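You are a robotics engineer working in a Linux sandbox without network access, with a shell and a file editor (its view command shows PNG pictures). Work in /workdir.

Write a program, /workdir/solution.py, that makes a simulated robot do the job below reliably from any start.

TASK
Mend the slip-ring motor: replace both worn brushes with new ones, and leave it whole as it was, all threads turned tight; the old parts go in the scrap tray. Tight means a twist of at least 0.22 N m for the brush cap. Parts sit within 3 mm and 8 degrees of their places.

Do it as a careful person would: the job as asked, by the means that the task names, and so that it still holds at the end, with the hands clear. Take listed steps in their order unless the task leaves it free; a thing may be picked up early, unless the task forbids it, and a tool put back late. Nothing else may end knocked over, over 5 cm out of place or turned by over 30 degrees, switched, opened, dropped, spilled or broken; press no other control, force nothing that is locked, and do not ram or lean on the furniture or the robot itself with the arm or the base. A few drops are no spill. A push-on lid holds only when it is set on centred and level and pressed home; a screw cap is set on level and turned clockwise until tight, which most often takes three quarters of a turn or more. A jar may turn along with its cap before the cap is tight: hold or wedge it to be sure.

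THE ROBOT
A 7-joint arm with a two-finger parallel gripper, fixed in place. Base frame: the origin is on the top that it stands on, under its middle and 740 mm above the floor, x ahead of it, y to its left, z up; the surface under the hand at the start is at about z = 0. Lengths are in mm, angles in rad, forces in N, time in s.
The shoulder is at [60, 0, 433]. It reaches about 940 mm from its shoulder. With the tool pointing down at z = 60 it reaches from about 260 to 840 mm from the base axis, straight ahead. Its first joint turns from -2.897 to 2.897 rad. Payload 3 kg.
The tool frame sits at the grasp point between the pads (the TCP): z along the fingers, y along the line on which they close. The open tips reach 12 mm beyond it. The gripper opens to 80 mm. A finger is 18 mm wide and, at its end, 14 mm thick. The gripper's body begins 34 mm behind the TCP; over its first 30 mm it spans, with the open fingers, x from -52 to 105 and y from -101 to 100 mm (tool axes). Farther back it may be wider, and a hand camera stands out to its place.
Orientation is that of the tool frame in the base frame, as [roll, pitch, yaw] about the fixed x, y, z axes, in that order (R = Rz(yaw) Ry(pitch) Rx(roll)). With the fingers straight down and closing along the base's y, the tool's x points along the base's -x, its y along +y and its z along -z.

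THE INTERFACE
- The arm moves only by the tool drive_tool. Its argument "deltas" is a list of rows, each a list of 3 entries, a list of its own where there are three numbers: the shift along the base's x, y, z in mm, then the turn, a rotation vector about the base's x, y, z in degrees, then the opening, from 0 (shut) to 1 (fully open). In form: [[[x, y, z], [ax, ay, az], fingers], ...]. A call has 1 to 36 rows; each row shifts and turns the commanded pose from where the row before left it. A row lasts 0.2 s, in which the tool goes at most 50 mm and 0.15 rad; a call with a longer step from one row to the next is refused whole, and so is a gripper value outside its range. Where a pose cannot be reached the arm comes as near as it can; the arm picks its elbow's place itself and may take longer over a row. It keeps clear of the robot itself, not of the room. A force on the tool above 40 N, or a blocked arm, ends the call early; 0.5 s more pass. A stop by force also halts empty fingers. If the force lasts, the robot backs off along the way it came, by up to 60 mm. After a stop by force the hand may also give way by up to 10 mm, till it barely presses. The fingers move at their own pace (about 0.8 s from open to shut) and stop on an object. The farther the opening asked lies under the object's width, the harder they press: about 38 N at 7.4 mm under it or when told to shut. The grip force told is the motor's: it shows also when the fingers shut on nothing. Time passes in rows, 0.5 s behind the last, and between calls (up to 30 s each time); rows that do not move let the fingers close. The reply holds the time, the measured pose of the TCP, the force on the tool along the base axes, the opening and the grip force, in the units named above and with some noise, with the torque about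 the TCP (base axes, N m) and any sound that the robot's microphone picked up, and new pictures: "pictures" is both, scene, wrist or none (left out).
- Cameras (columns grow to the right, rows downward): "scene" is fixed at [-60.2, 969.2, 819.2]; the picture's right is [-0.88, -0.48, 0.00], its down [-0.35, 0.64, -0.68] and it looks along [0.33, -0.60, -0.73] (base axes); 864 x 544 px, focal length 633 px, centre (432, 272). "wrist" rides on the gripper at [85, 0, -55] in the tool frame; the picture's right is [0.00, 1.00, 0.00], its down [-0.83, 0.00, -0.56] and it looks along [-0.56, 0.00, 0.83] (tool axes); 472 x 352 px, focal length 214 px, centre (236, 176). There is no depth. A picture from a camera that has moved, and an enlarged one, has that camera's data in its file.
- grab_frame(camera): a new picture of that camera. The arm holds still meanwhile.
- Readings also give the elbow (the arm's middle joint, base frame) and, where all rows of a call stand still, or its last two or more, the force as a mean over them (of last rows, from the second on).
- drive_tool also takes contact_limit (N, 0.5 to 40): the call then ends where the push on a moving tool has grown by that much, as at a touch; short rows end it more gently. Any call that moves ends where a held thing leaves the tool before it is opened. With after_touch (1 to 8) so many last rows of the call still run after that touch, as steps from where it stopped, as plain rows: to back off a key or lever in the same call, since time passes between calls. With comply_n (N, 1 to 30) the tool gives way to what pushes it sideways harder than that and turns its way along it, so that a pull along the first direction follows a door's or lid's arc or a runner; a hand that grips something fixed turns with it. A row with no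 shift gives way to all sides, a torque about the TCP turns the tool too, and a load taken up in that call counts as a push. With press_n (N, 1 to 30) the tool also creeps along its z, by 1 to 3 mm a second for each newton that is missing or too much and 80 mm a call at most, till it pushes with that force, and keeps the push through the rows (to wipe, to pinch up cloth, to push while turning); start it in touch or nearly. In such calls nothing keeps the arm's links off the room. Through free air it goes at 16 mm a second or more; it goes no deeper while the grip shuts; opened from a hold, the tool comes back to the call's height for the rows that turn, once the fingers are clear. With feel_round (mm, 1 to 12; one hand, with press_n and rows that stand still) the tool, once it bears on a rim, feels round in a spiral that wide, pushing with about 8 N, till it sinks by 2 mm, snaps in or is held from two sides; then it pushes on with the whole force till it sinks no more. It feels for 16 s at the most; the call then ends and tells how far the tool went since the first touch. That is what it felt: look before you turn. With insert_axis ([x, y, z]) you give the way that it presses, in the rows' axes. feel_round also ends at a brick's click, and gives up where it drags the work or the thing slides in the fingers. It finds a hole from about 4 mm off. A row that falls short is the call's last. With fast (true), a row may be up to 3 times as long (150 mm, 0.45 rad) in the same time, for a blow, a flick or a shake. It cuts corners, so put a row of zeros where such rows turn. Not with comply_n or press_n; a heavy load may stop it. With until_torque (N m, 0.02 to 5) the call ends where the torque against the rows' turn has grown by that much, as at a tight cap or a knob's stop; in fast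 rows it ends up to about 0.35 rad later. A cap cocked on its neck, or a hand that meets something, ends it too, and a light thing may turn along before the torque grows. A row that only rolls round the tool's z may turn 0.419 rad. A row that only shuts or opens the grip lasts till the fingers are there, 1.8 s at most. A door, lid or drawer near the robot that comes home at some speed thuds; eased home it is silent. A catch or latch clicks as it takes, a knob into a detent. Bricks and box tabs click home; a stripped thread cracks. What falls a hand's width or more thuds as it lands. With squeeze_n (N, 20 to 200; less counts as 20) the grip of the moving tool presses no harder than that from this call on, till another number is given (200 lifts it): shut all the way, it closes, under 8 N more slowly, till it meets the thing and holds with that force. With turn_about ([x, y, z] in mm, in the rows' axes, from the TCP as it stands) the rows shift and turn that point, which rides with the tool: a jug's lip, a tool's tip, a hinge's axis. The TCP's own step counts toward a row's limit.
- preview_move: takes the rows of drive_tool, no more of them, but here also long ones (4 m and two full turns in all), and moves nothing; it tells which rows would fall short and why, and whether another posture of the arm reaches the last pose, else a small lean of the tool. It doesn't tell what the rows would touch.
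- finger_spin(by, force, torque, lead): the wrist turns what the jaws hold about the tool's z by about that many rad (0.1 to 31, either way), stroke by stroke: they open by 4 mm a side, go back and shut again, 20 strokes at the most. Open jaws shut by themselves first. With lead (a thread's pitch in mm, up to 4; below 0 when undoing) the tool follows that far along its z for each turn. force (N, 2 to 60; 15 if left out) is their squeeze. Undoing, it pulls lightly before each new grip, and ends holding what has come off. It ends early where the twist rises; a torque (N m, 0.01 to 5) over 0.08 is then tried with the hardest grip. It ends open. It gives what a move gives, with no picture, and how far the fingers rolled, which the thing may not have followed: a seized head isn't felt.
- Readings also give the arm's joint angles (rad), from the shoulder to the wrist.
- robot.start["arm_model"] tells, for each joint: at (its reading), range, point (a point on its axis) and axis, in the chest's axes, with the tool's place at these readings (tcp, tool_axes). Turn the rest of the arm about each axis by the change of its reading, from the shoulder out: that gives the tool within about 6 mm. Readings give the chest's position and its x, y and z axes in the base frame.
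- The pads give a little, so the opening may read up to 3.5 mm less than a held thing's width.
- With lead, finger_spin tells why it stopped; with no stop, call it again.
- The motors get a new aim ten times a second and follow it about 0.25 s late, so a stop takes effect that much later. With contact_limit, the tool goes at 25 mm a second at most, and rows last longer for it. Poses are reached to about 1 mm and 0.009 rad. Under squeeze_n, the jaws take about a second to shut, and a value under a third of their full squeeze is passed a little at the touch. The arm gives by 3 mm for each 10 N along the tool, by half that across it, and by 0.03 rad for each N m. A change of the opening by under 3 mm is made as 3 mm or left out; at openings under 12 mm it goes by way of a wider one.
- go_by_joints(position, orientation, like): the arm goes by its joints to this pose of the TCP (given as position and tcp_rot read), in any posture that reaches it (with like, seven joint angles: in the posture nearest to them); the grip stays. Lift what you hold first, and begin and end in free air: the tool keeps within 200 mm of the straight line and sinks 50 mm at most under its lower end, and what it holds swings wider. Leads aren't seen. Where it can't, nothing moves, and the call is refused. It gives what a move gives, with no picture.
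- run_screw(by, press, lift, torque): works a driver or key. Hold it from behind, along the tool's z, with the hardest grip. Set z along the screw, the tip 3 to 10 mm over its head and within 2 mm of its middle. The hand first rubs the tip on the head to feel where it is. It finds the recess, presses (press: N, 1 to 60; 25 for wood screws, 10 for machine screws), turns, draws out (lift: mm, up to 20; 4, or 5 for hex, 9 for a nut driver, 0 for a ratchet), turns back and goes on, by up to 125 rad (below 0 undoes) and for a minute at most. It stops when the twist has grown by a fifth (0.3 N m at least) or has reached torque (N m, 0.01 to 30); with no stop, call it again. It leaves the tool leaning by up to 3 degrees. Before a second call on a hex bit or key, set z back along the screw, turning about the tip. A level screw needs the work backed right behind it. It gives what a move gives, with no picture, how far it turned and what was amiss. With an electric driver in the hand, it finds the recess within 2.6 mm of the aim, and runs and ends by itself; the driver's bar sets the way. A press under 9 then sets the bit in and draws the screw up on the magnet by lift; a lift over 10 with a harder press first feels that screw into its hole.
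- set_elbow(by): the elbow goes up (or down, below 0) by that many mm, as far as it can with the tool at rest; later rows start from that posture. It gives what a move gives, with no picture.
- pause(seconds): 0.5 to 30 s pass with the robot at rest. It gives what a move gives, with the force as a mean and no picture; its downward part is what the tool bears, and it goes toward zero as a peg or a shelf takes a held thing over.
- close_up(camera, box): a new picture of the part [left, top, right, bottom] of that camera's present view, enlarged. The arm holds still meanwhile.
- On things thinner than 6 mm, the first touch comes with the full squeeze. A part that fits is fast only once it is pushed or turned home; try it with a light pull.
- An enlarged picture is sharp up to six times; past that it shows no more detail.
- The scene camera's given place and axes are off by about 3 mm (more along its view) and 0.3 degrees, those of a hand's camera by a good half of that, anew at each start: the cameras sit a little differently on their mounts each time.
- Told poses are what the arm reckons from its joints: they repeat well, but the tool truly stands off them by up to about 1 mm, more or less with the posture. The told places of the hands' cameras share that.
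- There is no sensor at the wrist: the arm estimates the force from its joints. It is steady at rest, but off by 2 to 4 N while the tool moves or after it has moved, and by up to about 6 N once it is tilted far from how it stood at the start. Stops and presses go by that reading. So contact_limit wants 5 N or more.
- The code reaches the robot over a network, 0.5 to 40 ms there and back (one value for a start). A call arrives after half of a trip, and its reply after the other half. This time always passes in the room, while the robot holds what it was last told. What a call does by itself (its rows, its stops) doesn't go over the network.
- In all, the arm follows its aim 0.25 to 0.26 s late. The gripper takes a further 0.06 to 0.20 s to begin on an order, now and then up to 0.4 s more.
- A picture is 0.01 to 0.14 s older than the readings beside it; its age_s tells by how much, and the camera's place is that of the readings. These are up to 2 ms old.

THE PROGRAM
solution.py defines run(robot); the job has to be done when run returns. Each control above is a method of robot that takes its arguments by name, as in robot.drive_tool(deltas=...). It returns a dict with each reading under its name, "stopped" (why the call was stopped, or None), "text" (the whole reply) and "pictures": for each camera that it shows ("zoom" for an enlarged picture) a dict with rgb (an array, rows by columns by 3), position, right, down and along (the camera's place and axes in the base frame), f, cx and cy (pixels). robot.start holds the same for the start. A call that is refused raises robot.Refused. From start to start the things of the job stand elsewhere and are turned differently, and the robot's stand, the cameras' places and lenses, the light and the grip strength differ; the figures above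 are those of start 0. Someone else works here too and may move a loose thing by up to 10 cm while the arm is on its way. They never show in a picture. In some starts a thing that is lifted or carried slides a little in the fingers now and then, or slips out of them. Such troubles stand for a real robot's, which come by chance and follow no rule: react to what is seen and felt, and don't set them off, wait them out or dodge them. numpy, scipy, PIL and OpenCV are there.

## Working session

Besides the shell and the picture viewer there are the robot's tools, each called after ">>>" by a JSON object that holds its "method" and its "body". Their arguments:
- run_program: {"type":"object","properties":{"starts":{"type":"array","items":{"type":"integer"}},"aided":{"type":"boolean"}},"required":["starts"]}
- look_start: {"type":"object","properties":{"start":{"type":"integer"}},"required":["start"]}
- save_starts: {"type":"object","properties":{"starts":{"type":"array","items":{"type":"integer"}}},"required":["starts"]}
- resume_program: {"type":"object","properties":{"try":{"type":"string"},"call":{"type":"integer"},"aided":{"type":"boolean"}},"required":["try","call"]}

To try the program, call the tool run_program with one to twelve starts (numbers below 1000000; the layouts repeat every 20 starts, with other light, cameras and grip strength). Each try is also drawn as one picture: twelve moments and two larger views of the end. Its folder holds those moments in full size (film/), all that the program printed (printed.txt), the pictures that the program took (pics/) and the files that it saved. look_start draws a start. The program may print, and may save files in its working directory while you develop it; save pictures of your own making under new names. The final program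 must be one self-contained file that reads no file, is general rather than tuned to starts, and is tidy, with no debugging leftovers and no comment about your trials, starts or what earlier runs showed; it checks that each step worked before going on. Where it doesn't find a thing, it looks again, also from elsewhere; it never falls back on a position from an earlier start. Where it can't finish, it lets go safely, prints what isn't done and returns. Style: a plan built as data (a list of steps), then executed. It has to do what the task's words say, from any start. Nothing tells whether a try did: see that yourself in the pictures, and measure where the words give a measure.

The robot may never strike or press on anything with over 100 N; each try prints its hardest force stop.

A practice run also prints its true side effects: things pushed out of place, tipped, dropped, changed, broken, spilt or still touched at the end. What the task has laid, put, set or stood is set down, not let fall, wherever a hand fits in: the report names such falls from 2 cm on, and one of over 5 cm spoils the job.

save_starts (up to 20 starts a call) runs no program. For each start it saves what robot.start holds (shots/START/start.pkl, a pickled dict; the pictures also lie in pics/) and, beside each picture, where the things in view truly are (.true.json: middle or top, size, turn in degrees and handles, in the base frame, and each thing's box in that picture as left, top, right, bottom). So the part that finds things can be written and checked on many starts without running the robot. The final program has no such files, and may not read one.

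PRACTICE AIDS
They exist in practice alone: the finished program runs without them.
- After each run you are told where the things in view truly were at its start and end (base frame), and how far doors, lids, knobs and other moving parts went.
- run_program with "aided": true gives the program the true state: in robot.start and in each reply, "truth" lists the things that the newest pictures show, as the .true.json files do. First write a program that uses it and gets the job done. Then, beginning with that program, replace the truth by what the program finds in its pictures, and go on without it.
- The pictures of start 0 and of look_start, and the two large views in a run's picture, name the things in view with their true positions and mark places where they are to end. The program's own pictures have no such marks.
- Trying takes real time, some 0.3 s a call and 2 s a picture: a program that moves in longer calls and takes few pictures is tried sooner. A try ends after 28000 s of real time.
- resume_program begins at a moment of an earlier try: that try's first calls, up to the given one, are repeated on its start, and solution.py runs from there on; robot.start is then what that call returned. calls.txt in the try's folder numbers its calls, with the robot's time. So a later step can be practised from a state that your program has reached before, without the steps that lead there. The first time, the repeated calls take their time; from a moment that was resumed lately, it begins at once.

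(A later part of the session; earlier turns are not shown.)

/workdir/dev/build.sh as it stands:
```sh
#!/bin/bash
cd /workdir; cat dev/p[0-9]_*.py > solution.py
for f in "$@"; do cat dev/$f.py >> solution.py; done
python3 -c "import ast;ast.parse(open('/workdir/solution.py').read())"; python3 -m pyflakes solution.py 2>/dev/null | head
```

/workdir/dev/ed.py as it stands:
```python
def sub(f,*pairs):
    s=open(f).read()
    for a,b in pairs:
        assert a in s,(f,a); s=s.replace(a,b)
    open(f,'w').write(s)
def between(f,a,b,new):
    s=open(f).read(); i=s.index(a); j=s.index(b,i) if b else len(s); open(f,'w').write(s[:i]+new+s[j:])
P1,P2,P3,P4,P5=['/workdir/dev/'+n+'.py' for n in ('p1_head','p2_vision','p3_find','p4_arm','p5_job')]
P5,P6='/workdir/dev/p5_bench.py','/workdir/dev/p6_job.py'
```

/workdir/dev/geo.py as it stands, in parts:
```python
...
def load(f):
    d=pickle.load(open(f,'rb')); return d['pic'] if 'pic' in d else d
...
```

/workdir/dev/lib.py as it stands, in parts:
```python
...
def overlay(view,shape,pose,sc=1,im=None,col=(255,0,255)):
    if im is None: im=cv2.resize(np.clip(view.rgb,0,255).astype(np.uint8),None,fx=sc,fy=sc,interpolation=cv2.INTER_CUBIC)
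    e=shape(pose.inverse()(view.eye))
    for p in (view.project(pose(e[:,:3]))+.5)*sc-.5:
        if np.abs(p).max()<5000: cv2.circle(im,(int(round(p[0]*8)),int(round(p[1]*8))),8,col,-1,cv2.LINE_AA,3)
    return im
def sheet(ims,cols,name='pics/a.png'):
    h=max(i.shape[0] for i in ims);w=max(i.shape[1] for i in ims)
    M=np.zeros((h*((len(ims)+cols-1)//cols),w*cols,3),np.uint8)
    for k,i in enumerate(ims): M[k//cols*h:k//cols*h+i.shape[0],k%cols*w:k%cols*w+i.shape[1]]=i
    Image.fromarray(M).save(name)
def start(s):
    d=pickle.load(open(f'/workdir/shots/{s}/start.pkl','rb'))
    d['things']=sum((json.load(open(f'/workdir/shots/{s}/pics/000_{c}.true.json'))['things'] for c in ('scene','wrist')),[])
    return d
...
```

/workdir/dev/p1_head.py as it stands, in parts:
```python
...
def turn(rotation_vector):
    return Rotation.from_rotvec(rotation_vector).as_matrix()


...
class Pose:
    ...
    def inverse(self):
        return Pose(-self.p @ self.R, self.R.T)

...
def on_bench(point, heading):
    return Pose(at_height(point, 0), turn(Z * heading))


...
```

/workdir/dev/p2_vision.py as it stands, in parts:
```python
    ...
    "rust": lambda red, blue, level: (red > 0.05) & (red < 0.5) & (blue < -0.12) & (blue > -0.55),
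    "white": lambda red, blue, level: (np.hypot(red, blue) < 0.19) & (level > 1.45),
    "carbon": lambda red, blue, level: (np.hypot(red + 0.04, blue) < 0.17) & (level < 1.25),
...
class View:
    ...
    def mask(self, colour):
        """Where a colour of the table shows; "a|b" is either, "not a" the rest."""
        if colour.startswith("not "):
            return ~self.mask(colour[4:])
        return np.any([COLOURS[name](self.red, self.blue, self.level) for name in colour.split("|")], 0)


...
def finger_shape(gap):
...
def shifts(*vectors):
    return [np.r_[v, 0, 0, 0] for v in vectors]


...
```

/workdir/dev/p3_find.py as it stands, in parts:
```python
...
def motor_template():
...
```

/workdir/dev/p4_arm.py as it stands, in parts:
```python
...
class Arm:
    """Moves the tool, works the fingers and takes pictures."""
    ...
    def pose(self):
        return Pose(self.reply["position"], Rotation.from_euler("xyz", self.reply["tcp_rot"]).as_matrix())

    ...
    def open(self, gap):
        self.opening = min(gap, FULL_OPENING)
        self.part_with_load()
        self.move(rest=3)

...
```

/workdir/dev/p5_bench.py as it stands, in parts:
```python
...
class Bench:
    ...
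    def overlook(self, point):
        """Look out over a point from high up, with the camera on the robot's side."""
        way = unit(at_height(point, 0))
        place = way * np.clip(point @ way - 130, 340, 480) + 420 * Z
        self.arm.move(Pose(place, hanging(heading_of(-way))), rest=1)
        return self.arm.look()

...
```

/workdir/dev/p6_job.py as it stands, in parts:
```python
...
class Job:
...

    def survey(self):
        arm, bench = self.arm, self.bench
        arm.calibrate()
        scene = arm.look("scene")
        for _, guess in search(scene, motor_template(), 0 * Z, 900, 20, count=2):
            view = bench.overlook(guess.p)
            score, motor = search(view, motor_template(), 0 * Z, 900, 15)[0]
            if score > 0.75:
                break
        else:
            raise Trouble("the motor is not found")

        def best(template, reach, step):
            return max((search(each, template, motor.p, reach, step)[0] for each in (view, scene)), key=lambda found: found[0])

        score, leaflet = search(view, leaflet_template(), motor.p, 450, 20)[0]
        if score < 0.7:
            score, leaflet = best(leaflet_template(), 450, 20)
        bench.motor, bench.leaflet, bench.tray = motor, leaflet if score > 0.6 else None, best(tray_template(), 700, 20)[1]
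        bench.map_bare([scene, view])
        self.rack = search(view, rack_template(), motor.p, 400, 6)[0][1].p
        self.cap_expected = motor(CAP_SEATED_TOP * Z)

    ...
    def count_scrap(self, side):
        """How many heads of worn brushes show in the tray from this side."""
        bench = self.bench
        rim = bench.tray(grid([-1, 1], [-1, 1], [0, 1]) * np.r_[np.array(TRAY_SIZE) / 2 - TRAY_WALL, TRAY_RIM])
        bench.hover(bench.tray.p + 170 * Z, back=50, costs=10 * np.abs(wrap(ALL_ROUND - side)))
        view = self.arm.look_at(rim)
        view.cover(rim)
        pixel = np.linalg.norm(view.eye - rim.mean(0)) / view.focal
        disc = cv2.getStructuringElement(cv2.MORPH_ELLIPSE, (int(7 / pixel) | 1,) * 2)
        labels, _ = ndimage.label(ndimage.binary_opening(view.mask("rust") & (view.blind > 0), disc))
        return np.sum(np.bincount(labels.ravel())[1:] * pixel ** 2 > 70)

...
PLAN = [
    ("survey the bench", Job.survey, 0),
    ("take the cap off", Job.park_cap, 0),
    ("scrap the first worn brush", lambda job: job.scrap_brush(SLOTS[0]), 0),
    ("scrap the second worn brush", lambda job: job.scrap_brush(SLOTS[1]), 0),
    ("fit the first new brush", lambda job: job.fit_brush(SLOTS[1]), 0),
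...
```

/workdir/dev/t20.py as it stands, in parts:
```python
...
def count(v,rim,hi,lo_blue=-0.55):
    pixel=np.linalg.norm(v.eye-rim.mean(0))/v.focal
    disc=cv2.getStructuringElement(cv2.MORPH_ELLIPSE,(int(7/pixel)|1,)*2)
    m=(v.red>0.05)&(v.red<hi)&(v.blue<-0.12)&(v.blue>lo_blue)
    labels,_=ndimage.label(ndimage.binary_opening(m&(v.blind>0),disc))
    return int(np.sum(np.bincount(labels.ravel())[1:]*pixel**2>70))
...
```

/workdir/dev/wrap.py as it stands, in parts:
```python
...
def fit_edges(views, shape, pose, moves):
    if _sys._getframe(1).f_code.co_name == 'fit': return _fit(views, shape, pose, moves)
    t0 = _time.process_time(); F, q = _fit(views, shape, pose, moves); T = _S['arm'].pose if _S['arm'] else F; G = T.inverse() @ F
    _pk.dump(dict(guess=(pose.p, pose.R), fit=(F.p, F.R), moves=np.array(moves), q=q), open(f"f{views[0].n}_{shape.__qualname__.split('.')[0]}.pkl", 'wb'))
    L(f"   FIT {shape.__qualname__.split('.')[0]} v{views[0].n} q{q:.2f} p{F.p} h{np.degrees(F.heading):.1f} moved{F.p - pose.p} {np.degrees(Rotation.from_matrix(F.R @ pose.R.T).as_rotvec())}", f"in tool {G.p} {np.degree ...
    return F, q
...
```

```bash
cd /workdir; cp dev/p*.py dev/bak/; python3 - <<'E'
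exec(open('/workdir/dev/ed.py').read())
sub(P2,
("""    "white": lambda""","""    "rust in the tray": lambda red, blue, level: (red > 0.05) & (red < 0.65) & (blue < -0.12) & (blue > -0.55),
    "white": lambda"""))
sub(P6,
("""view.mask("rust") & (view.blind > 0)""","""view.mask("rust in the tray") & (view.blind > 0)"""),
("""        for _, guess in search(scene, motor_template(), 0 * Z, 900, 20, count=2):
            view = bench.overlook(guess.p)
""","""        guesses = [guess.p for score, guess in search(scene, motor_template(), 0 * Z, 900, 20, count=2) if score > 0]
        for guess in guesses + [turn(Z * heading) @ (500 * X) for heading in (0, 0.8, 0.3, -0.3, -0.8)]:
            view = bench.overlook(guess)
"""))
E
cat > dev/x6.py <<'E'


# practice only: the scene camera shows no motor; survey only
_search2 = search
def search(view, template, around, *a, **k):
    if k.get('count') == 2: return [(0.0, on_bench(around, 0))]
    return _search2(view, template, around, *a, **k)
def _report(job):
    b = job.bench; print('motor', b.motor.p, np.degrees(b.motor.heading).round(), 'leaflet', b.leaflet and b.leaflet((0, 97, 0)), 'tray', b.tray.p, 'rack', job.rack)
PLAN[1:] = [('report', _report, 0)]
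E
dev/build.sh wrap x6
```

```text
(no output)
```

>>> {"method": "run_program", "body": {"starts": [0,9,13,16,18,19], "aided": true}}

```text
start 0: the program ran to its end; ended at 6 s after 7 calls; force stops 0; side effects: none; picture: runs/042_start0/film.png
truly, at the start (base frame, mm): new brush middle [320.0, 232.0, 27.0], turned -90.0 degrees; new brush middle [320.0, 188.0, 27.0], turned -90.0 degrees; brush cap middle [310.0, 380.0, 135.0], turned -90.0 degrees; scrap tray top [280.0, 710.0, 6.0], turned -90.0 degrees; leaflet middle [502.0, 448.0, 133.0], turned -91.0 degrees
truly, at the end (base frame, mm): new brush middle [320.0, 232.0, 27.0], turned -90.0 degrees; new brush middle [320.0, 188.0, 27.0], turned -90.0 degrees; brush cap middle [310.0, 380.0, 135.0], turned -90.0 degrees; scrap tray top [280.0, 710.0, 6.0], turned -90.0 degrees
motor [310.   380.75   0.  ] 90.0 leaflet [504.67 448.08   0.  ] tray [279.39 712.89   0.  ] rack [321.1  189.03   0.  ]
Done.

start 9: the program ran to its end; ended at 3 s after 5 calls; force stops 0; side effects: none; picture: runs/042_start9/film.png
truly, at the start (base frame, mm): new brush middle [426.0, -98.0, 27.0], turned -135.0 degrees; new brush middle [395.0, -129.0, 27.0], turned -135.0 degrees; brush cap middle [523.0, 14.0, 135.0], turned -135.0 degrees; scrap tray top [735.0, 269.0, 6.0], turned -135.0 degrees
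truly, at the end (base frame, mm): new brush middle [426.0, -98.0, 27.0], turned -135.0 degrees; new brush middle [395.0, -129.0, 27.0], turned -135.0 degrees; brush cap middle [523.0, 14.0, 135.0], turned -135.0 degrees; scrap tray top [735.0, 269.0, 6.0], turned -135.0 degrees
motor [525.   16.5   0. ] 45.0 leaflet [ 734.37 -135.18    0.  ] tray [727.67 270.5    0.  ] rack [ 396.21 -131.31    0.  ]
Done.

start 13: the program ran to its end; ended at 3 s after 5 calls; force stops 0; side effects: none; picture: runs/042_start13/film.png
truly, at the start (base frame, mm): new brush middle [699.0, -176.0, 27.0], turned -45.0 degrees; new brush middle [730.0, -207.0, 27.0], turned -45.0 degrees; brush cap middle [587.0, -78.0, 135.0], turned -45.0 degrees; scrap tray top [332.0, 134.0, 6.0], turned -45.0 degrees
truly, at the end (base frame, mm): new brush middle [699.0, -176.0, 27.0], turned -45.0 degrees; new brush middle [730.0, -207.0, 27.0], turned -45.0 degrees; brush cap middle [587.0, -78.0, 135.0], turned -45.0 degrees; scrap tray top [332.0, 134.0, 6.0], turned -45.0 degrees; scrap tray middle [332.0, 134.0, 20.0], turned -45.0 degrees
motor [595.12 -81.5    0.  ] 138.0 leaflet [814.13  13.77   0.  ] tray [331.47 133.02   0.  ] rack [ 729.54 -207.09    0.  ]
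Done.

start 16: the program ran to its end; ended at 4 s after 5 calls; force stops 0; side effects: none; picture: runs/042_start16/film.png
truly, at the start (base frame, mm): new brush middle [182.0, -270.0, 27.0], turned 180.0 degrees; new brush middle [138.0, -270.0, 27.0], turned 180.0 degrees; brush cap middle [330.0, -260.0, 135.0], turned 180.0 degrees; scrap tray top [660.0, -230.0, 6.0], turned 180.0 degrees; leaflet middle [228.0, -453.0, 133.0], turned 176.0 degrees
truly, at the end (base frame, mm): new brush middle [182.0, -270.0, 27.0], turned 180.0 degrees; new brush middle [138.0, -270.0, 27.0], turned 180.0 degrees; brush cap middle [330.0, -260.0, 135.0], turned 180.0 degrees; scrap tray top [660.0, -230.0, 6.0], turned 180.0 degrees
motor [ 331.75 -258.5     0.  ] 0.0 leaflet [ 221.47 -457.56    0.  ] tray [ 662.86 -232.21    0.  ] rack [ 331.75 -258.5     0.  ]
Done.

start 18: the program ran to its end; ended at 9 s after 11 calls; force stops 0; side effects: none; picture: runs/042_start18/film.png
truly, at the start (base frame, mm): new brush middle [82.0, -320.0, 27.0], turned 180.0 degrees; new brush middle [38.0, -320.0, 27.0], turned 180.0 degrees; brush cap middle [230.0, -310.0, 135.0], turned 180.0 degrees; scrap tray top [560.0, -280.0, 6.0], turned 180.0 degrees; leaflet middle [292.0, -543.0, 133.0], turned -179.0 degrees
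truly, at the end (base frame, mm): new brush middle [82.0, -320.0, 27.0], turned 180.0 degrees; new brush middle [38.0, -320.0, 27.0], turned 180.0 degrees; brush cap middle [230.0, -310.0, 135.0], turned 180.0 degrees; scrap tray top [560.0, -280.0, 6.0], turned 180.0 degrees
motor [ 229.25 -307.5     0.  ] -1.0 leaflet [ 336.11 -546.79    0.  ] tray [ 559.58 -283.45    0.  ] rack [ 229.25 -307.5     0.  ]
Done.

start 19: the program ran to its end; ended at 2 s after 5 calls; force stops 0; side effects: none; picture: runs/042_start19/film.png
truly, at the start (base frame, mm): new brush middle [182.0, -270.0, 27.0], turned 180.0 degrees; new brush middle [138.0, -270.0, 27.0], turned 180.0 degrees; brush cap middle [330.0, -260.0, 135.0], turned 180.0 degrees; scrap tray top [660.0, -230.0, 6.0], turned 180.0 degrees; leaflet middle [443.0, -498.0, 133.0], turned -162.0 degrees
truly, at the end (base frame, mm): new brush middle [182.0, -270.0, 27.0], turned 180.0 degrees; new brush middle [138.0, -270.0, 27.0], turned 180.0 degrees; brush cap middle [330.0, -260.0, 135.0], turned 180.0 degrees; scrap tray top [660.0, -230.0, 6.0], turned 180.0 degrees
motor [ 329.62 -259.34    0.  ] -2.0 leaflet [ 628.74 -525.66    0.  ] tray [ 655.62 -234.68    0.  ] rack [ 329.62 -259.34    0.  ]
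Done.
```

```bash
cd /workdir; for f in runs/03[3-9]*/log.txt runs/04[01]*/log.txt; do grep -m3 "SEARCH motor" $f | awk '{printf "%s ", $4} END{print ""}'; done | sort | awk 'NR<6 || NR%12==0'; python3 - <<'E'
exec(open('/workdir/dev/ed.py').read())
sub(P6,
("""        guesses = [guess.p for score, guess in search(scene, motor_template(), 0 * Z, 900, 20, count=2) if score > 0]
        for guess in guesses + [turn(Z * heading) @ (500 * X) for heading in (0, 0.8, 0.3, -0.3, -0.8)]:
""","""        for guess in self.motor_guesses(scene):
"""),
("""    def survey(self):
""","""    def motor_guesses(self, scene):
        \"\"\"Where the motor may stand, as the scene camera tells and then the hand camera from round about.\"\"\"
        about = (self.bench.overlook(turn(Z * heading) @ (500 * X)) for heading in (0, 0.8, 0, -0.8))
        for view in itertools.chain([scene], about):
            yield from (pose.p for score, pose in search(view, motor_template(), 0 * Z, 900, 20, count=2) if score > 0.45)

    def survey(self):
"""))
sub('/workdir/dev/x6.py',("k.get('count') == 2","view.camera_name == 'scene' and k.get('count') == 2"),("_search2 = search","_search2 = search\nView.camera_name = property(lambda v: 'scene' if v.size[0] > 800 else 'wrist')"))
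E
dev/build.sh wrap x6
```

```text
s0.66 s0.53 s0.95 
s0.81 s0.63 s0.93 
s0.89 s0.75 s0.89 
s0.89 s0.87 s0.93 
s0.90 s0.64 s0.89 
s0.92 s0.64 s0.90 
s0.93 s0.80 s0.93 
s0.94 s0.82 s0.91 
s0.95 s0.72 s0.91 
s0.95 s0.79 s0.91 
s0.96 s0.69 s0.92 
s0.96 s0.83 s0.91 
```

>>> {"method": "run_program", "body": {"starts": [0,16,18,19], "aided": true}}

```text
start 0: the program ran to its end; ended at 5 s after 7 calls; force stops 0; side effects: none; picture: runs/043_start0/film.png
truly, at the start (base frame, mm): new brush middle [320.0, 232.0, 27.0], turned -90.0 degrees; new brush middle [320.0, 188.0, 27.0], turned -90.0 degrees; brush cap middle [310.0, 380.0, 135.0], turned -90.0 degrees; scrap tray top [280.0, 710.0, 6.0], turned -90.0 degrees; leaflet middle [502.0, 448.0, 133.0], turned -91.0 degrees
truly, at the end (base frame, mm): new brush middle [320.0, 232.0, 27.0], turned -90.0 degrees; new brush middle [320.0, 188.0, 27.0], turned -90.0 degrees; brush cap middle [310.0, 380.0, 135.0], turned -90.0 degrees; scrap tray top [280.0, 710.0, 6.0], turned -90.0 degrees
motor [310.75 382.25   0.  ] 89.0 leaflet [502.06 434.51   0.  ] tray [279.28 712.19   0.  ] rack [322.7  234.29   0.  ]
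Done.

start 16: the program ran to its end; ended at 6 s after 7 calls; force stops 0; side effects: none; picture: runs/043_start16/film.png
truly, at the start (base frame, mm): new brush middle [182.0, -270.0, 27.0], turned 180.0 degrees; new brush middle [138.0, -270.0, 27.0], turned 180.0 degrees; brush cap middle [330.0, -260.0, 135.0], turned 180.0 degrees; scrap tray top [660.0, -230.0, 6.0], turned 180.0 degrees; leaflet middle [228.0, -453.0, 133.0], turned 176.0 degrees
truly, at the end (base frame, mm): new brush middle [182.0, -270.0, 27.0], turned 180.0 degrees; new brush middle [138.0, -270.0, 27.0], turned 180.0 degrees; brush cap middle [330.0, -260.0, 135.0], turned 180.0 degrees; scrap tray top [660.0, -230.0, 6.0], turned 180.0 degrees; leaflet middle [228.0, -453.0, 133.0], turned 176.0 degrees
motor [ 327. -260.    0.] 0.0 leaflet [ 230.39 -455.31    0.  ] tray [ 662.86 -232.19    0.  ] rack [ 136.85 -271.26    0.  ]
Done.

start 18: the program ran to its end; ended at 5 s after 7 calls; force stops 0; side effects: none; picture: runs/043_start18/film.png
truly, at the start (base frame, mm): new brush middle [82.0, -320.0, 27.0], turned 180.0 degrees; new brush middle [38.0, -320.0, 27.0], turned 180.0 degrees; brush cap middle [230.0, -310.0, 135.0], turned 180.0 degrees; scrap tray top [560.0, -280.0, 6.0], turned 180.0 degrees; leaflet middle [292.0, -543.0, 133.0], turned -179.0 degrees
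truly, at the end (base frame, mm): new brush middle [82.0, -320.0, 27.0], turned 180.0 degrees; new brush middle [38.0, -320.0, 27.0], turned 180.0 degrees; brush cap middle [230.0, -310.0, 135.0], turned 180.0 degrees; scrap tray top [560.0, -280.0, 6.0], turned 180.0 degrees; leaflet middle [292.0, -543.0, 133.0], turned -179.0 degrees
motor [ 231.5  -310.75    0.  ] 1.0 leaflet [ 293.94 -544.7     0.  ] tray [ 559.75 -280.77    0.  ] rack [  83.38 -320.79    0.  ]
Done.

start 19: the program ran to its end; ended at 5 s after 7 calls; force stops 0; side effects: none; picture: runs/043_start19/film.png
truly, at the start (base frame, mm): new brush middle [182.0, -270.0, 27.0], turned 180.0 degrees; new brush middle [138.0, -270.0, 27.0], turned 180.0 degrees; brush cap middle [330.0, -260.0, 135.0], turned 180.0 degrees; scrap tray top [660.0, -230.0, 6.0], turned 180.0 degrees; leaflet middle [443.0, -498.0, 133.0], turned -162.0 degrees
truly, at the end (base frame, mm): new brush middle [182.0, -270.0, 27.0], turned 180.0 degrees; new brush middle [138.0, -270.0, 27.0], turned 180.0 degrees; brush cap middle [330.0, -260.0, 135.0], turned 180.0 degrees; scrap tray top [660.0, -230.0, 6.0], turned 180.0 degrees
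motor [ 331.46 -259.23    0.  ] -1.0 leaflet [ 446.6  -498.16    0.  ] tray [ 665.29 -222.76    0.  ] rack [ 138.2  -274.69    0.  ]
Done.
```

```bash
cd /workdir; dev/build.sh; python3 - <<'E'
import ast,re
s=open('solution.py').read(); t=ast.parse(s)
names=[n.id for x in t.body if isinstance(x,ast.Assign) for tg in x.targets for n in ast.walk(tg) if isinstance(n,ast.Name)]
names+=[n.name for n in ast.walk(t) if isinstance(n,(ast.FunctionDef,ast.ClassDef))]
print('used once:',[n for n in names if len(re.findall(r'\b'+n+r'\b',s))<2 and not n.startswith('__')])
print('lines',s.count('\n'),'longest',max(map(len,s.split('\n'))))
E
grep -n "#" solution.py | grep -v "\-\-\-\-" | cut -c1-170; grep -nE "open\(['\"]|truth|pickle|print\(|import " solution.py
```

```text
used once: ['run']
lines 1479 longest 134
18:# The arm.
22:TURNING_HEIGHT = 215.0      # lower down the wrist is nearly straight, and a long turn of the tool can flip it
25:# The hand, in tool axes.
30:PAD_SEAM_FRONT, PAD_SEAM_TOP = 9.2, 7.9     # how far behind the pad's face it meets the white finger
32:# The parts. The motor's frame lies on the bench under the cap, with x towards the shaft.
37:MOTOR_DRUMS = ((-43, 50, 41), (48, 184, 61), (184, 218, 8))     # from x, to x, radius
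39:WALL_DISTANCE = 340.0       # the back wall and its ledge are farther than this from the motor's axis
45:CAP_GRIP_DEPTH, BRUSH_GRIP_DEPTH = 11.0, 3.0     # of the TCP under a part's top
208:# A shape maps the eye's place in a thing's frame to its visible edges: rows of point and tangent.
372:# A template lists colours, each with the points of the thing's frame that should show it and the share of
373:# them that is enough.
643:        self.held, self.held_width, self.load = None, 0.0, NOTHING      # a part, and its outline in tool axes
644:        self.left = collections.defaultdict(list)       # where each kind of part has left the fingers, latest first
713:            self.aim = blend(self.aim, self.pose, 0.3)      # the arm's own aim is not told and drifts from the one kept here
742:            if "force on the tool" in stopped:      # one finger met the part early: take it anew by its middle
770:        except Trouble:     # the first finger to touch a fixed part can halt them both
1100:        self.cap_seated = self.cap_expected = None      # the middle of its top
1145:    # The cap.
1233:    # The holder and the brushes.
1431:    # Getting clear.
1451:# Each step: what it does, how, and how many steps to go back when it fails.
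6:import collections
7:import contextlib
8:import itertools
10:import cv2
11:import numpy as np
12:from scipy import ndimage
13:from scipy.spatial.transform import Rotation
1472:            print(f"Trouble with '{name}': {trouble}")
1476:                print("Not done:", "; ".join(name for name, _, _ in PLAN[index:]))
1479:    print("Done.")
grep: warning: stray \ before -
grep: warning: stray \ before -
grep: warning: stray \ before -
```

>>> {"method": "run_program", "body": {"starts": [200,201,202,203,204,205,206,207,208,209,210,211]}}

```text
start 200: the program ran to its end; ended at 391 s after 196 calls; force stops 0; side effects: none; picture: runs/044_start200/film.png
truly, at the start (base frame, mm): new brush middle [320.0, 232.0, 27.0], turned -90.0 degrees; new brush middle [320.0, 188.0, 27.0], turned -90.0 degrees; brush cap middle [310.0, 380.0, 135.0], turned -90.0 degrees; scrap tray top [280.0, 710.0, 6.0], turned -90.0 degrees
truly, at the end (base frame, mm): new brush middle [320.0, 232.0, 27.0], turned -90.0 degrees; new brush middle [320.0, 188.0, 27.0], turned -90.0 degrees; brush cap middle [160.0, 349.0, 17.0], turned -154.0 degrees; worn brush middle [281.0, 749.0, 29.0], turned -89.0 degrees; worn brush middle [282.0, 729.0, 29.0], turned -89.0 degrees; scrap tray top [280.0, 710.0, 6.0], turned -90.0 degrees; leaflet middle [502.0, 448.0, 133.0], turned -91.0 degrees
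Trouble with 'survey the bench': the fingers are not seen clearly
Trouble with 'survey the bench': the fingers are not seen clearly
Trouble with 'survey the bench': the fingers are not seen clearly
Trouble with 'survey the bench': the fingers are not seen clearly
Trouble with 'survey the bench': the fingers are not seen clearly
Trouble with 'scrap the second worn brush': the fingers missed the worn brush
Trouble with 'fit the first new brush': the new brush is not seen clearly
Trouble with 'fit the first new brush': the new brush is not seen clearly
Trouble with 'fit the first new brush': the new brush is not seen clearly
Trouble with 'fit the first new brush': the new brush is not seen clearly
Trouble with 'fit the first new brush': the new brush is not seen clearly
Trouble with 'fit the first new brush': the new brush is not seen clearly
Trouble with 'fit the first new brush': the new brush is not seen clearly
Trouble with 'fit the first new brush': the new brush is not seen clearly
Not done: fit the first new brush; fit the second new brush; screw the cap on; see both worn brushes in the tray

start 201: the program ran to its end; ended at 408 s after 152 calls; force stops 0; side effects: none; picture: runs/044_start201/film.png
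truly, at the start (base frame, mm): new brush middle [370.0, 282.0, 27.0], turned -90.0 degrees; new brush middle [370.0, 238.0, 27.0], turned -90.0 degrees; brush cap middle [360.0, 430.0, 135.0], turned -90.0 degrees; scrap tray top [330.0, 760.0, 6.0], turned -90.0 degrees
truly, at the end (base frame, mm): brush cap middle [360.0, 430.0, 135.0], turned -14.0 degrees; worn brush middle [331.0, 740.0, 29.0], turned 60.0 degrees; worn brush middle [321.0, 771.0, 11.0], turned 42.0 degrees; scrap tray top [331.0, 762.0, 6.0], turned -90.0 degrees; scrap tray middle [331.0, 762.0, 20.0], turned -90.0 degrees
Done.

start 202: the program ran to its end; ended at 449 s after 177 calls; force stops 0; side effects: none; picture: runs/044_start202/film.png
truly, at the start (base frame, mm): new brush middle [370.0, 232.0, 27.0], turned -90.0 degrees; new brush middle [370.0, 188.0, 27.0], turned -90.0 degrees; brush cap middle [360.0, 380.0, 135.0], turned -90.0 degrees; scrap tray top [330.0, 710.0, 6.0], turned -90.0 degrees
truly, at the end (base frame, mm): brush cap middle [360.0, 380.0, 135.0], turned 61.0 degrees; worn brush middle [332.0, 689.0, 29.0], turned 62.0 degrees; worn brush middle [332.0, 733.0, 29.0], turned -118.0 degrees; scrap tray top [330.0, 710.0, 6.0], turned -90.0 degrees; scrap tray middle [330.0, 710.0, 20.0], turned -90.0 degrees; leaflet middle [610.0, 528.0, 133.0], turned -97.0 degrees
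Trouble with 'take the cap off': the part slipped out of the fingers
Done.

start 203: the program ran to its end; ended at 391 s after 151 calls; force stops 0; side effects: none; picture: runs/044_start203/film.png
truly, at the start (base frame, mm): new brush middle [370.0, 182.0, 27.0], turned -90.0 degrees; new brush middle [370.0, 138.0, 27.0], turned -90.0 degrees; brush cap middle [360.0, 330.0, 135.0], turned -90.0 degrees; scrap tray top [330.0, 660.0, 6.0], turned -90.0 degrees
truly, at the end (base frame, mm): brush cap middle [360.0, 330.0, 135.0], turned 79.0 degrees; worn brush middle [331.0, 640.0, 29.0], turned 60.0 degrees; worn brush middle [331.0, 683.0, 29.0], turned -90.0 degrees; scrap tray top [330.0, 660.0, 6.0], turned -90.0 degrees; scrap tray middle [330.0, 660.0, 20.0], turned -90.0 degrees
Done.

start 204: the program ran to its end; ended at 398 s after 150 calls; force stops 0; side effects: none; picture: runs/044_start204/film.png
truly, at the start (base frame, mm): new brush middle [270.0, 282.0, 27.0], turned -90.0 degrees; new brush middle [270.0, 238.0, 27.0], turned -90.0 degrees; brush cap middle [260.0, 430.0, 135.0], turned -90.0 degrees; scrap tray top [230.0, 760.0, 6.0], turned -90.0 degrees; leaflet middle [453.0, 565.0, 133.0], turned -95.0 degrees
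truly, at the end (base frame, mm): brush cap middle [260.0, 430.0, 135.0], turned -41.0 degrees; worn brush middle [230.0, 740.0, 29.0], turned 60.0 degrees; worn brush middle [230.0, 783.0, 29.0], turned -119.0 degrees; scrap tray top [230.0, 761.0, 6.0], turned -90.0 degrees; scrap tray middle [230.0, 761.0, 20.0], turned -90.0 degrees; leaflet middle [453.0, 565.0, 133.0], turned -95.0 degrees
Done.

start 205: the program ran to its end; ended at 388 s after 152 calls; force stops 0; side effects: none; picture: runs/044_start205/film.png
truly, at the start (base frame, mm): new brush middle [370.0, 132.0, 27.0], turned -90.0 degrees; new brush middle [370.0, 88.0, 27.0], turned -90.0 degrees; brush cap middle [360.0, 280.0, 135.0], turned -90.0 degrees; scrap tray top [330.0, 610.0, 6.0], turned -90.0 degrees; leaflet middle [614.0, 256.0, 133.0], turned -84.0 degrees
truly, at the end (base frame, mm): brush cap middle [360.0, 280.0, 135.0], turned 83.0 degrees; worn brush middle [331.0, 590.0, 29.0], turned 60.0 degrees; worn brush middle [329.0, 633.0, 29.0], turned -89.0 degrees; scrap tray top [330.0, 610.0, 6.0], turned -90.0 degrees; scrap tray middle [330.0, 610.0, 20.0], turned -90.0 degrees
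Done.

start 206: the program ran to its end; ended at 390 s after 152 calls; force stops 0; side effects: none; picture: runs/044_start206/film.png
truly, at the start (base frame, mm): new brush middle [370.0, 132.0, 27.0], turned -90.0 degrees; new brush middle [370.0, 88.0, 27.0], turned -90.0 degrees; brush cap middle [360.0, 280.0, 135.0], turned -90.0 degrees; scrap tray top [330.0, 610.0, 6.0], turned -90.0 degrees; leaflet middle [615.0, 241.0, 133.0], turned -85.0 degrees
truly, at the end (base frame, mm): brush cap middle [360.0, 280.0, 135.0], turned 79.0 degrees; worn brush middle [331.0, 590.0, 29.0], turned 60.0 degrees; worn brush middle [331.0, 632.0, 29.0], turned -90.0 degrees; scrap tray top [330.0, 610.0, 6.0], turned -90.0 degrees; scrap tray middle [330.0, 610.0, 20.0], turned -90.0 degrees
Done.

start 207: the program ran to its end; ended at 404 s after 152 calls; force stops 0; side effects: none; picture: runs/044_start207/film.png
truly, at the start (base frame, mm): new brush middle [270.0, 282.0, 27.0], turned -90.0 degrees; new brush middle [270.0, 238.0, 27.0], turned -90.0 degrees; brush cap middle [260.0, 430.0, 135.0], turned -90.0 degrees; scrap tray top [230.0, 760.0, 6.0], turned -90.0 degrees; leaflet middle [528.0, 444.0, 133.0], turned -84.0 degrees
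truly, at the end (base frame, mm): brush cap middle [260.0, 430.0, 135.0], turned 50.0 degrees; worn brush middle [231.0, 742.0, 29.0], turned 61.0 degrees; worn brush middle [232.0, 785.0, 29.0], turned -120.0 degrees; scrap tray top [230.0, 760.0, 6.0], turned -90.0 degrees; scrap tray middle [230.0, 760.0, 20.0], turned -90.0 degrees
Done.

start 208: the program ran to its end; ended at 470 s after 185 calls; force stops 0; side effects: none; picture: runs/044_start208/film.png
truly, at the start (base frame, mm): new brush middle [320.0, 282.0, 27.0], turned -90.0 degrees; new brush middle [320.0, 238.0, 27.0], turned -90.0 degrees; brush cap middle [310.0, 430.0, 135.0], turned -90.0 degrees; scrap tray top [280.0, 760.0, 6.0], turned -90.0 degrees
truly, at the end (base frame, mm): brush cap middle [310.0, 430.0, 135.0], turned 79.0 degrees; worn brush middle [280.0, 742.0, 14.0], turned -31.0 degrees; worn brush middle [271.0, 767.0, 11.0], turned 42.0 degrees; scrap tray top [281.0, 761.0, 6.0], turned -90.0 degrees; scrap tray middle [281.0, 761.0, 20.0], turned -90.0 degrees; leaflet middle [538.0, 540.0, 133.0], turned -110.0 degrees
Trouble with 'scrap the second worn brush': the part slipped out of the fingers
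Done.

start 209: the program ran to its end; ended at 857 s after 395 calls; force stops 0; side effects: none; picture: runs/044_start209/film.png
truly, at the start (base frame, mm): new brush middle [426.0, -97.0, 27.0], turned -135.0 degrees; new brush middle [395.0, -129.0, 27.0], turned -135.0 degrees; brush cap middle [523.0, 14.0, 135.0], turned -135.0 degrees; scrap tray top [735.0, 269.0, 6.0], turned -135.0 degrees
truly, at the end (base frame, mm): new brush middle [499.0, 294.0, 5.0], turned -62.0 degrees; brush cap middle [482.0, 155.0, 17.0], turned -90.0 degrees; worn brush middle [718.0, 288.0, 14.0], turned 1.0 degrees; worn brush middle [751.0, 284.0, 29.0], turned -165.0 degrees; scrap tray top [735.0, 269.0, 6.0], turned -135.0 degrees; scrap tray middle [735.0, 269.0, 20.0], turned -135.0 degrees
Trouble with 'scrap the second worn brush': the part slipped out of the fingers
Trouble with 'fit the first new brush': the part slipped out of the fingers
Trouble with 'fit the second new brush': the hand cannot get there
Trouble with 'fit the second new brush': the hand cannot get there
Trouble with 'fit the second new brush': the hand cannot get there
Trouble with 'fit the second new brush': the hand cannot get there
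Trouble with 'fit the second new brush': the part slipped out of the fingers
Trouble with 'fit the second new brush': the hand cannot get there
Trouble with 'fit the second new brush': the hand cannot get there
Trouble with 'fit the second new brush': the hand cannot get there
Not done: fit the second new brush; screw the cap on; see both worn brushes in the tray

start 210: the program ran to its end; ended at 392 s after 151 calls; force stops 0; side effects: none; picture: runs/044_start210/film.png
truly, at the start (base frame, mm): new brush middle [320.0, 232.0, 27.0], turned -90.0 degrees; new brush middle [320.0, 188.0, 27.0], turned -90.0 degrees; brush cap middle [310.0, 380.0, 135.0], turned -90.0 degrees; scrap tray top [280.0, 710.0, 6.0], turned -90.0 degrees; leaflet middle [560.0, 434.0, 133.0], turned -86.0 degrees
truly, at the end (base frame, mm): brush cap middle [310.0, 380.0, 135.0], turned 79.0 degrees; worn brush middle [282.0, 686.0, 29.0], turned 61.0 degrees; worn brush middle [282.0, 731.0, 29.0], turned -89.0 degrees; scrap tray top [280.0, 710.0, 6.0], turned -90.0 degrees; scrap tray middle [280.0, 710.0, 20.0], turned -90.0 degrees; leaflet middle [560.0, 434.0, 133.0], turned -86.0 degrees
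Done.

start 211: the program ran to its end; ended at 389 s after 153 calls; force stops 0; side effects: none; picture: runs/044_start211/film.png
truly, at the start (base frame, mm): new brush middle [370.0, 132.0, 27.0], turned -90.0 degrees; new brush middle [370.0, 88.0, 27.0], turned -90.0 degrees; brush cap middle [360.0, 280.0, 135.0], turned -90.0 degrees; scrap tray top [330.0, 610.0, 6.0], turned -90.0 degrees
truly, at the end (base frame, mm): worn brush middle [330.0, 588.0, 29.0], turned 60.0 degrees; worn brush middle [329.0, 631.0, 29.0], turned -90.0 degrees; scrap tray top [330.0, 610.0, 6.0], turned -90.0 degrees; scrap tray middle [330.0, 610.0, 20.0], turned -90.0 degrees; leaflet middle [579.0, 372.0, 133.0], turned -96.0 degrees
Done.
```

```bash
cd /workdir; cp solution.py dev/bak/solution_044.py; ls runs/044_start200 runs/044_start200/pics | head -40; head -30 runs/044_start200/calls.txt | cut -c1-160
```

```text
runs/044_start200:
calls.txt
film
film.png
pics
printed.txt
solution.py

runs/044_start200/pics:
000_scene.json
000_scene.png
000_wrist.json
000_wrist.png
001_zoom.json
001_zoom.png
002_zoom.json
002_zoom.png
003_zoom.json
003_zoom.png
004_zoom.json
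004_zoom.png
009_zoom.json
009_zoom.png
010_zoom.json
010_zoom.png
011_zoom.json
011_zoom.png
012_zoom.json
012_zoom.png
017_zoom.json
017_zoom.png
018_zoom.json
018_zoom.png
019_zoom.json
019_zoom.png
020_zoom.json
020_zoom.png
025_zoom.json
025_zoom.png
026_zoom.json
1 0.1 s close_up
2 0.1 s close_up
3 0.2 s close_up
4 0.2 s close_up
5 1.4 s drive_tool
6 3.3 s drive_tool
7 6.0 s drive_tool
8 6.1 s close_up
9 6.1 s close_up
10 6.2 s close_up
11 6.2 s close_up
12 7.4 s drive_tool
13 9.3 s drive_tool
14 12.0 s drive_tool
15 12.1 s close_up
16 12.1 s close_up
17 12.2 s close_up
18 12.2 s close_up
19 13.4 s drive_tool
20 15.3 s drive_tool
21 18.0 s drive_tool
22 18.1 s close_up
23 18.1 s close_up
24 18.2 s close_up
25 18.2 s close_up
26 19.4 s drive_tool
27 21.3 s drive_tool
28 24.0 s drive_tool
29 24.1 s close_up
30 24.1 s close_up
```

>>> {"method": "save_starts", "body": {"starts": [200,209]}}

```text
shots/200: start.pkl, pics/000_scene.true.json, pics/000_wrist.true.json
shots/209: start.pkl, pics/000_scene.true.json, pics/000_wrist.true.json
```

```bash
cd /workdir; python3 - <<'E'
exec(open('/workdir/dev/lib.py').read())
ims=[np.array(Image.open(f'runs/044_start200/pics/{n}.png').convert('RGB')) for n in ('000_wrist','001_zoom','002_zoom','003_zoom','004_zoom','009_zoom')]
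print([i.shape for i in ims])
sheet([cv2.resize(i,(472,352)) for i in ims],3)
E
```

```text
[(352, 472, 3), (352, 472, 3), (352, 472, 3), (352, 472, 3), (352, 472, 3), (352, 472, 3)]
```

View /workdir/pics/a.png

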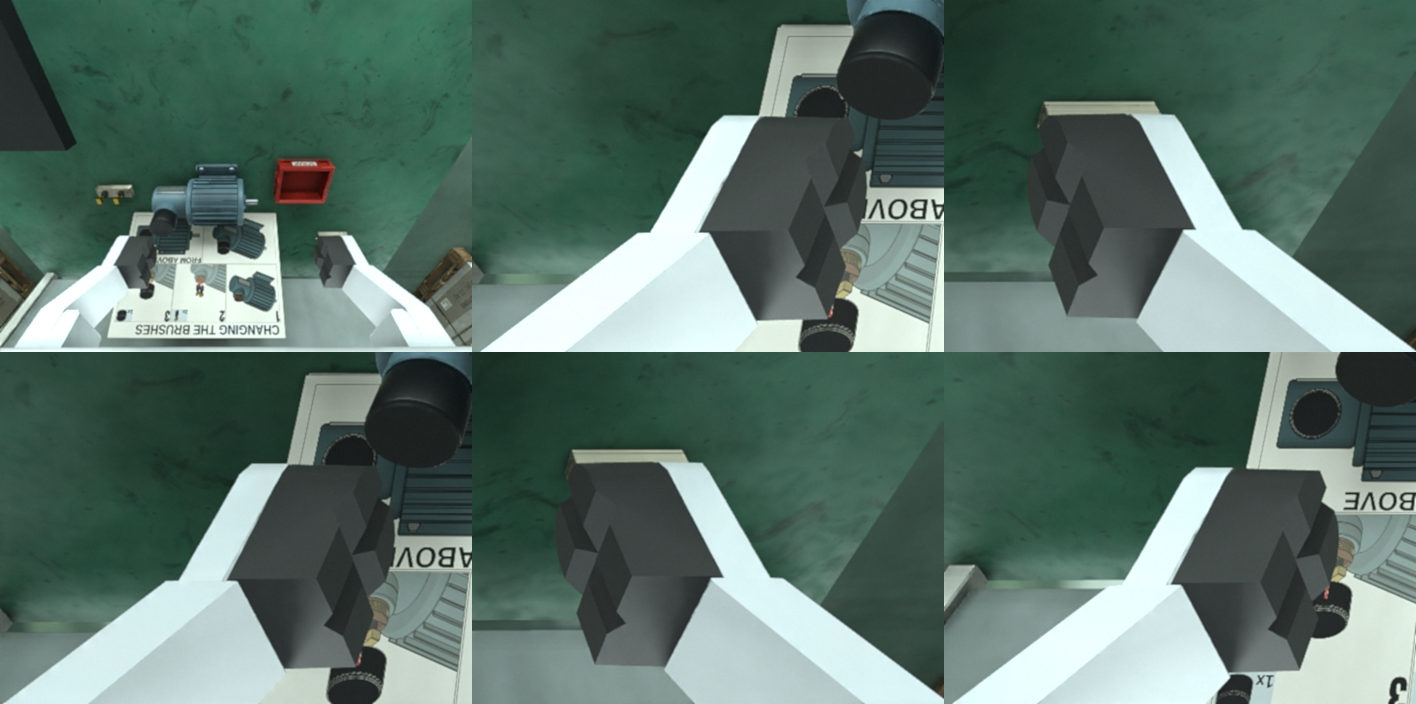

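```bash
cd /workdir; cat > dev/t21.py <<'E'
exec(open('/workdir/dev/lib.py').read())
import types
def pic(r,n):
    j=json.load(open(f'runs/{r}/pics/{n}.json')); rgb=np.array(Image.open(f'runs/{r}/pics/{n}.png').convert('RGB')); return dict(j,rgb=rgb)
d=start(200); print(json.load(open('runs/044_start200/pics/001_zoom.json')))
arm=Arm(types.SimpleNamespace(start=d)); tool=arm.pose; shape=finger_shape(arm.gap); print(arm.gap)
v=arm.view(d['pictures']['wrist'],'wrist')
f,s=fit_edges([v],shape,tool,shifts(*(5*tool.R.T))); print(tool.inverse()(f.p),s)
a=overlay(v,shape,tool,4,col=(255,255,0)); a=overlay(v,shape,f,4,a)
sheet([a[850:1250,350:750],a[850:1250,1200:1600]],2)
E
python3 dev/t21.py; grep -h "FIT finger" runs/04[01]*/log.txt | sed 's/  */ /g' | cut -c1-150 | awk 'NR%2==1' | head -24
```

```text
{'position': [-39.5, 541.0, 468.2], 'right': [-0.0003, 1.0, 0.0004], 'down': [0.8265, 0.0, 0.563], 'along': [0.563, 0.0005, -0.8265], 'f': 827.4, 'cx': 700.2, 'cy': -116.0, 'age_s': 0.045}
80.0
[ 4.52 -0.37  2.47] 0.75
 FIT finger_shape v1 q1.00 p[308.64 305.21 343.64] h180.0 moved[-1.16 -2.59 1.74] [0. 0. 0.] in tool [0. 0. 0.] [0. 0. 0.] 0.0s
 FIT finger_shape v1 q1.00 p[140.16 478.57 354.06] h179.8 moved[ 0.86 0.47 -1.34] [0. 0. 0.] in tool [0. 0. 0.] [0. 0. 0.] 0.0s
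 FIT finger_shape v1 q1.00 p[482.38 62.36 395.07] h179.9 moved[ 0.48 -1.24 -0.93] [0. 0. 0.] in tool [0. 0. 0.] [0. 0. 0.] 0.0s
 FIT finger_shape v1 q1.00 p[432.32 -24.64 427.14] h-180.0 moved[-1.08 1.46 -0.56] [0. 0. 0.] in tool [0. 0. 0.] [0. 0. 0.] 0.0s
 FIT finger_shape v1 q1.00 p[ 74.78 417.98 391.6 ] h-180.0 moved[ 2.78 1.38 -2.8 ] [0. 0. 0.] in tool [0. 0. 0.] [0. 0. 0.] 0.0s
 FIT finger_shape v1 q1.00 p[135.36 516.4 395.34] h-179.9 moved[ 0.66 2.2 -0.46] [0. 0. 0.] in tool [0. 0. 0.] [0. 0. 0.] 0.0s
 FIT finger_shape v1 q1.00 p[228.26 466.09 357.9 ] h-180.0 moved[1.46 1.89 1.3 ] [0. 0. 0.] in tool [0. 0. 0.] [0. 0. 0.] 0.0s
 FIT finger_shape v1 q1.00 p[460.47 -1.68 343.57] h180.0 moved[ 1.77 0.82 -3.93] [0. 0. 0.] in tool [0. 0. 0.] [0. 0. 0.] 0.0s
 FIT finger_shape v1 q1.00 p[423.7 136.49 330.26] h-180.0 moved[-1.2 0.69 -2.14] [0. 0. 0.] in tool [0. 0. 0.] [0. 0. 0.] 0.0s
 FIT finger_shape v1 q1.00 p[393.24 178.22 376.28] h-180.0 moved[-0.16 -2.18 0.88] [0. 0. 0.] in tool [0. 0. 0.] [0. 0. 0.] 0.0s
 FIT finger_shape v1 q1.00 p[467.51 132.64 423.32] h-179.7 moved[ 1.41 0.44 -1.08] [0. 0. 0.] in tool [0. 0. 0.] [0. 0. 0.] 0.0s
 FIT finger_shape v1 q1.00 p[458.32 293.98 383.29] h179.9 moved[ 0.22 -0.02 0.29] [0. 0. 0.] in tool [0. 0. 0.] [0. 0. 0.] 0.0s
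 FIT finger_shape v1 q1.00 p[238.68 411.26 427.69] h-180.0 moved[0.28 0.46 0.69] [0. 0. 0.] in tool [0. 0. 0.] [0. 0. 0.] 0.0s
 FIT finger_shape v1 q1.00 p[257.78 386.7 379.08] h-179.6 moved[ 2.88 1.8 -2.02] [0. 0. 0.] in tool [0. 0. 0.] [0. 0. 0.] 0.0s
 FIT finger_shape v1 q1.00 p[451.37 173.05 345.45] h-180.0 moved[-0.93 -1.75 2.25] [0. 0. 0.] in tool [0. 0. 0.] [0. 0. 0.] 0.0s
 FIT finger_shape v1 q1.00 p[208.1 313. 412.91] h-179.9 moved[-2.7 -1.7 -0.39] [0. 0. 0.] in tool [0. 0. 0.] [0. 0. 0.] 0.0s
 FIT finger_shape v1 q1.00 p[166.48 409.25 363.26] h-180.0 moved[-1.02 -0.25 -1.04] [0. 0. 0.] in tool [0. 0. 0.] [0. 0. 0.] 0.0s
 FIT finger_shape v1 q1.00 p[478.93 86.45 384.13] h-180.0 moved[ 0.93 1.15 -1.27] [0. 0. 0.] in tool [0. 0. 0.] [0. 0. 0.] 0.0s
 FIT finger_shape v1 q1.00 p[-16.16 443.72 423.2 ] h180.0 moved[ 0.14 1.22 -1.7 ] [0. 0. 0.] in tool [0. 0. 0.] [0. 0. 0.] 0.0s
 FIT finger_shape v1 q1.00 p[368.81 135.44 400.8 ] h179.9 moved[1.01 0.04 1.2 ] [0. 0. 0.] in tool [0. 0. 0.] [0. 0. 0.] 0.0s
 FIT finger_shape v1 q1.00 p[276.56 268.68 416.7 ] h180.0 moved[-2.34 0.98 0.8 ] [0. 0. 0.] in tool [0. 0. 0.] [0. 0. 0.] 0.0s
 FIT finger_shape v1 q1.00 p[429.25 -51.23 403.43] h180.0 moved[ 1.25 1.87 -1.17] [0. 0. 0.] in tool [0. 0. 0.] [0. 0. 0.] 0.0s
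 FIT finger_shape v1 q1.00 p[455.12 307.07 435.83] h-180.0 moved[-0.68 1.17 -0.37] [0. 0. 0.] in tool [0. 0. 0.] [0. 0. 0.] 0.0s
 FIT finger_shape v1 q1.00 p[132.31 446.85 386.04] h-180.0 moved[ 0.41 1.75 -0.86] [0. 0. 0.] in tool [0. 0. 0.] [0. 0. 0.] 0.0s
```

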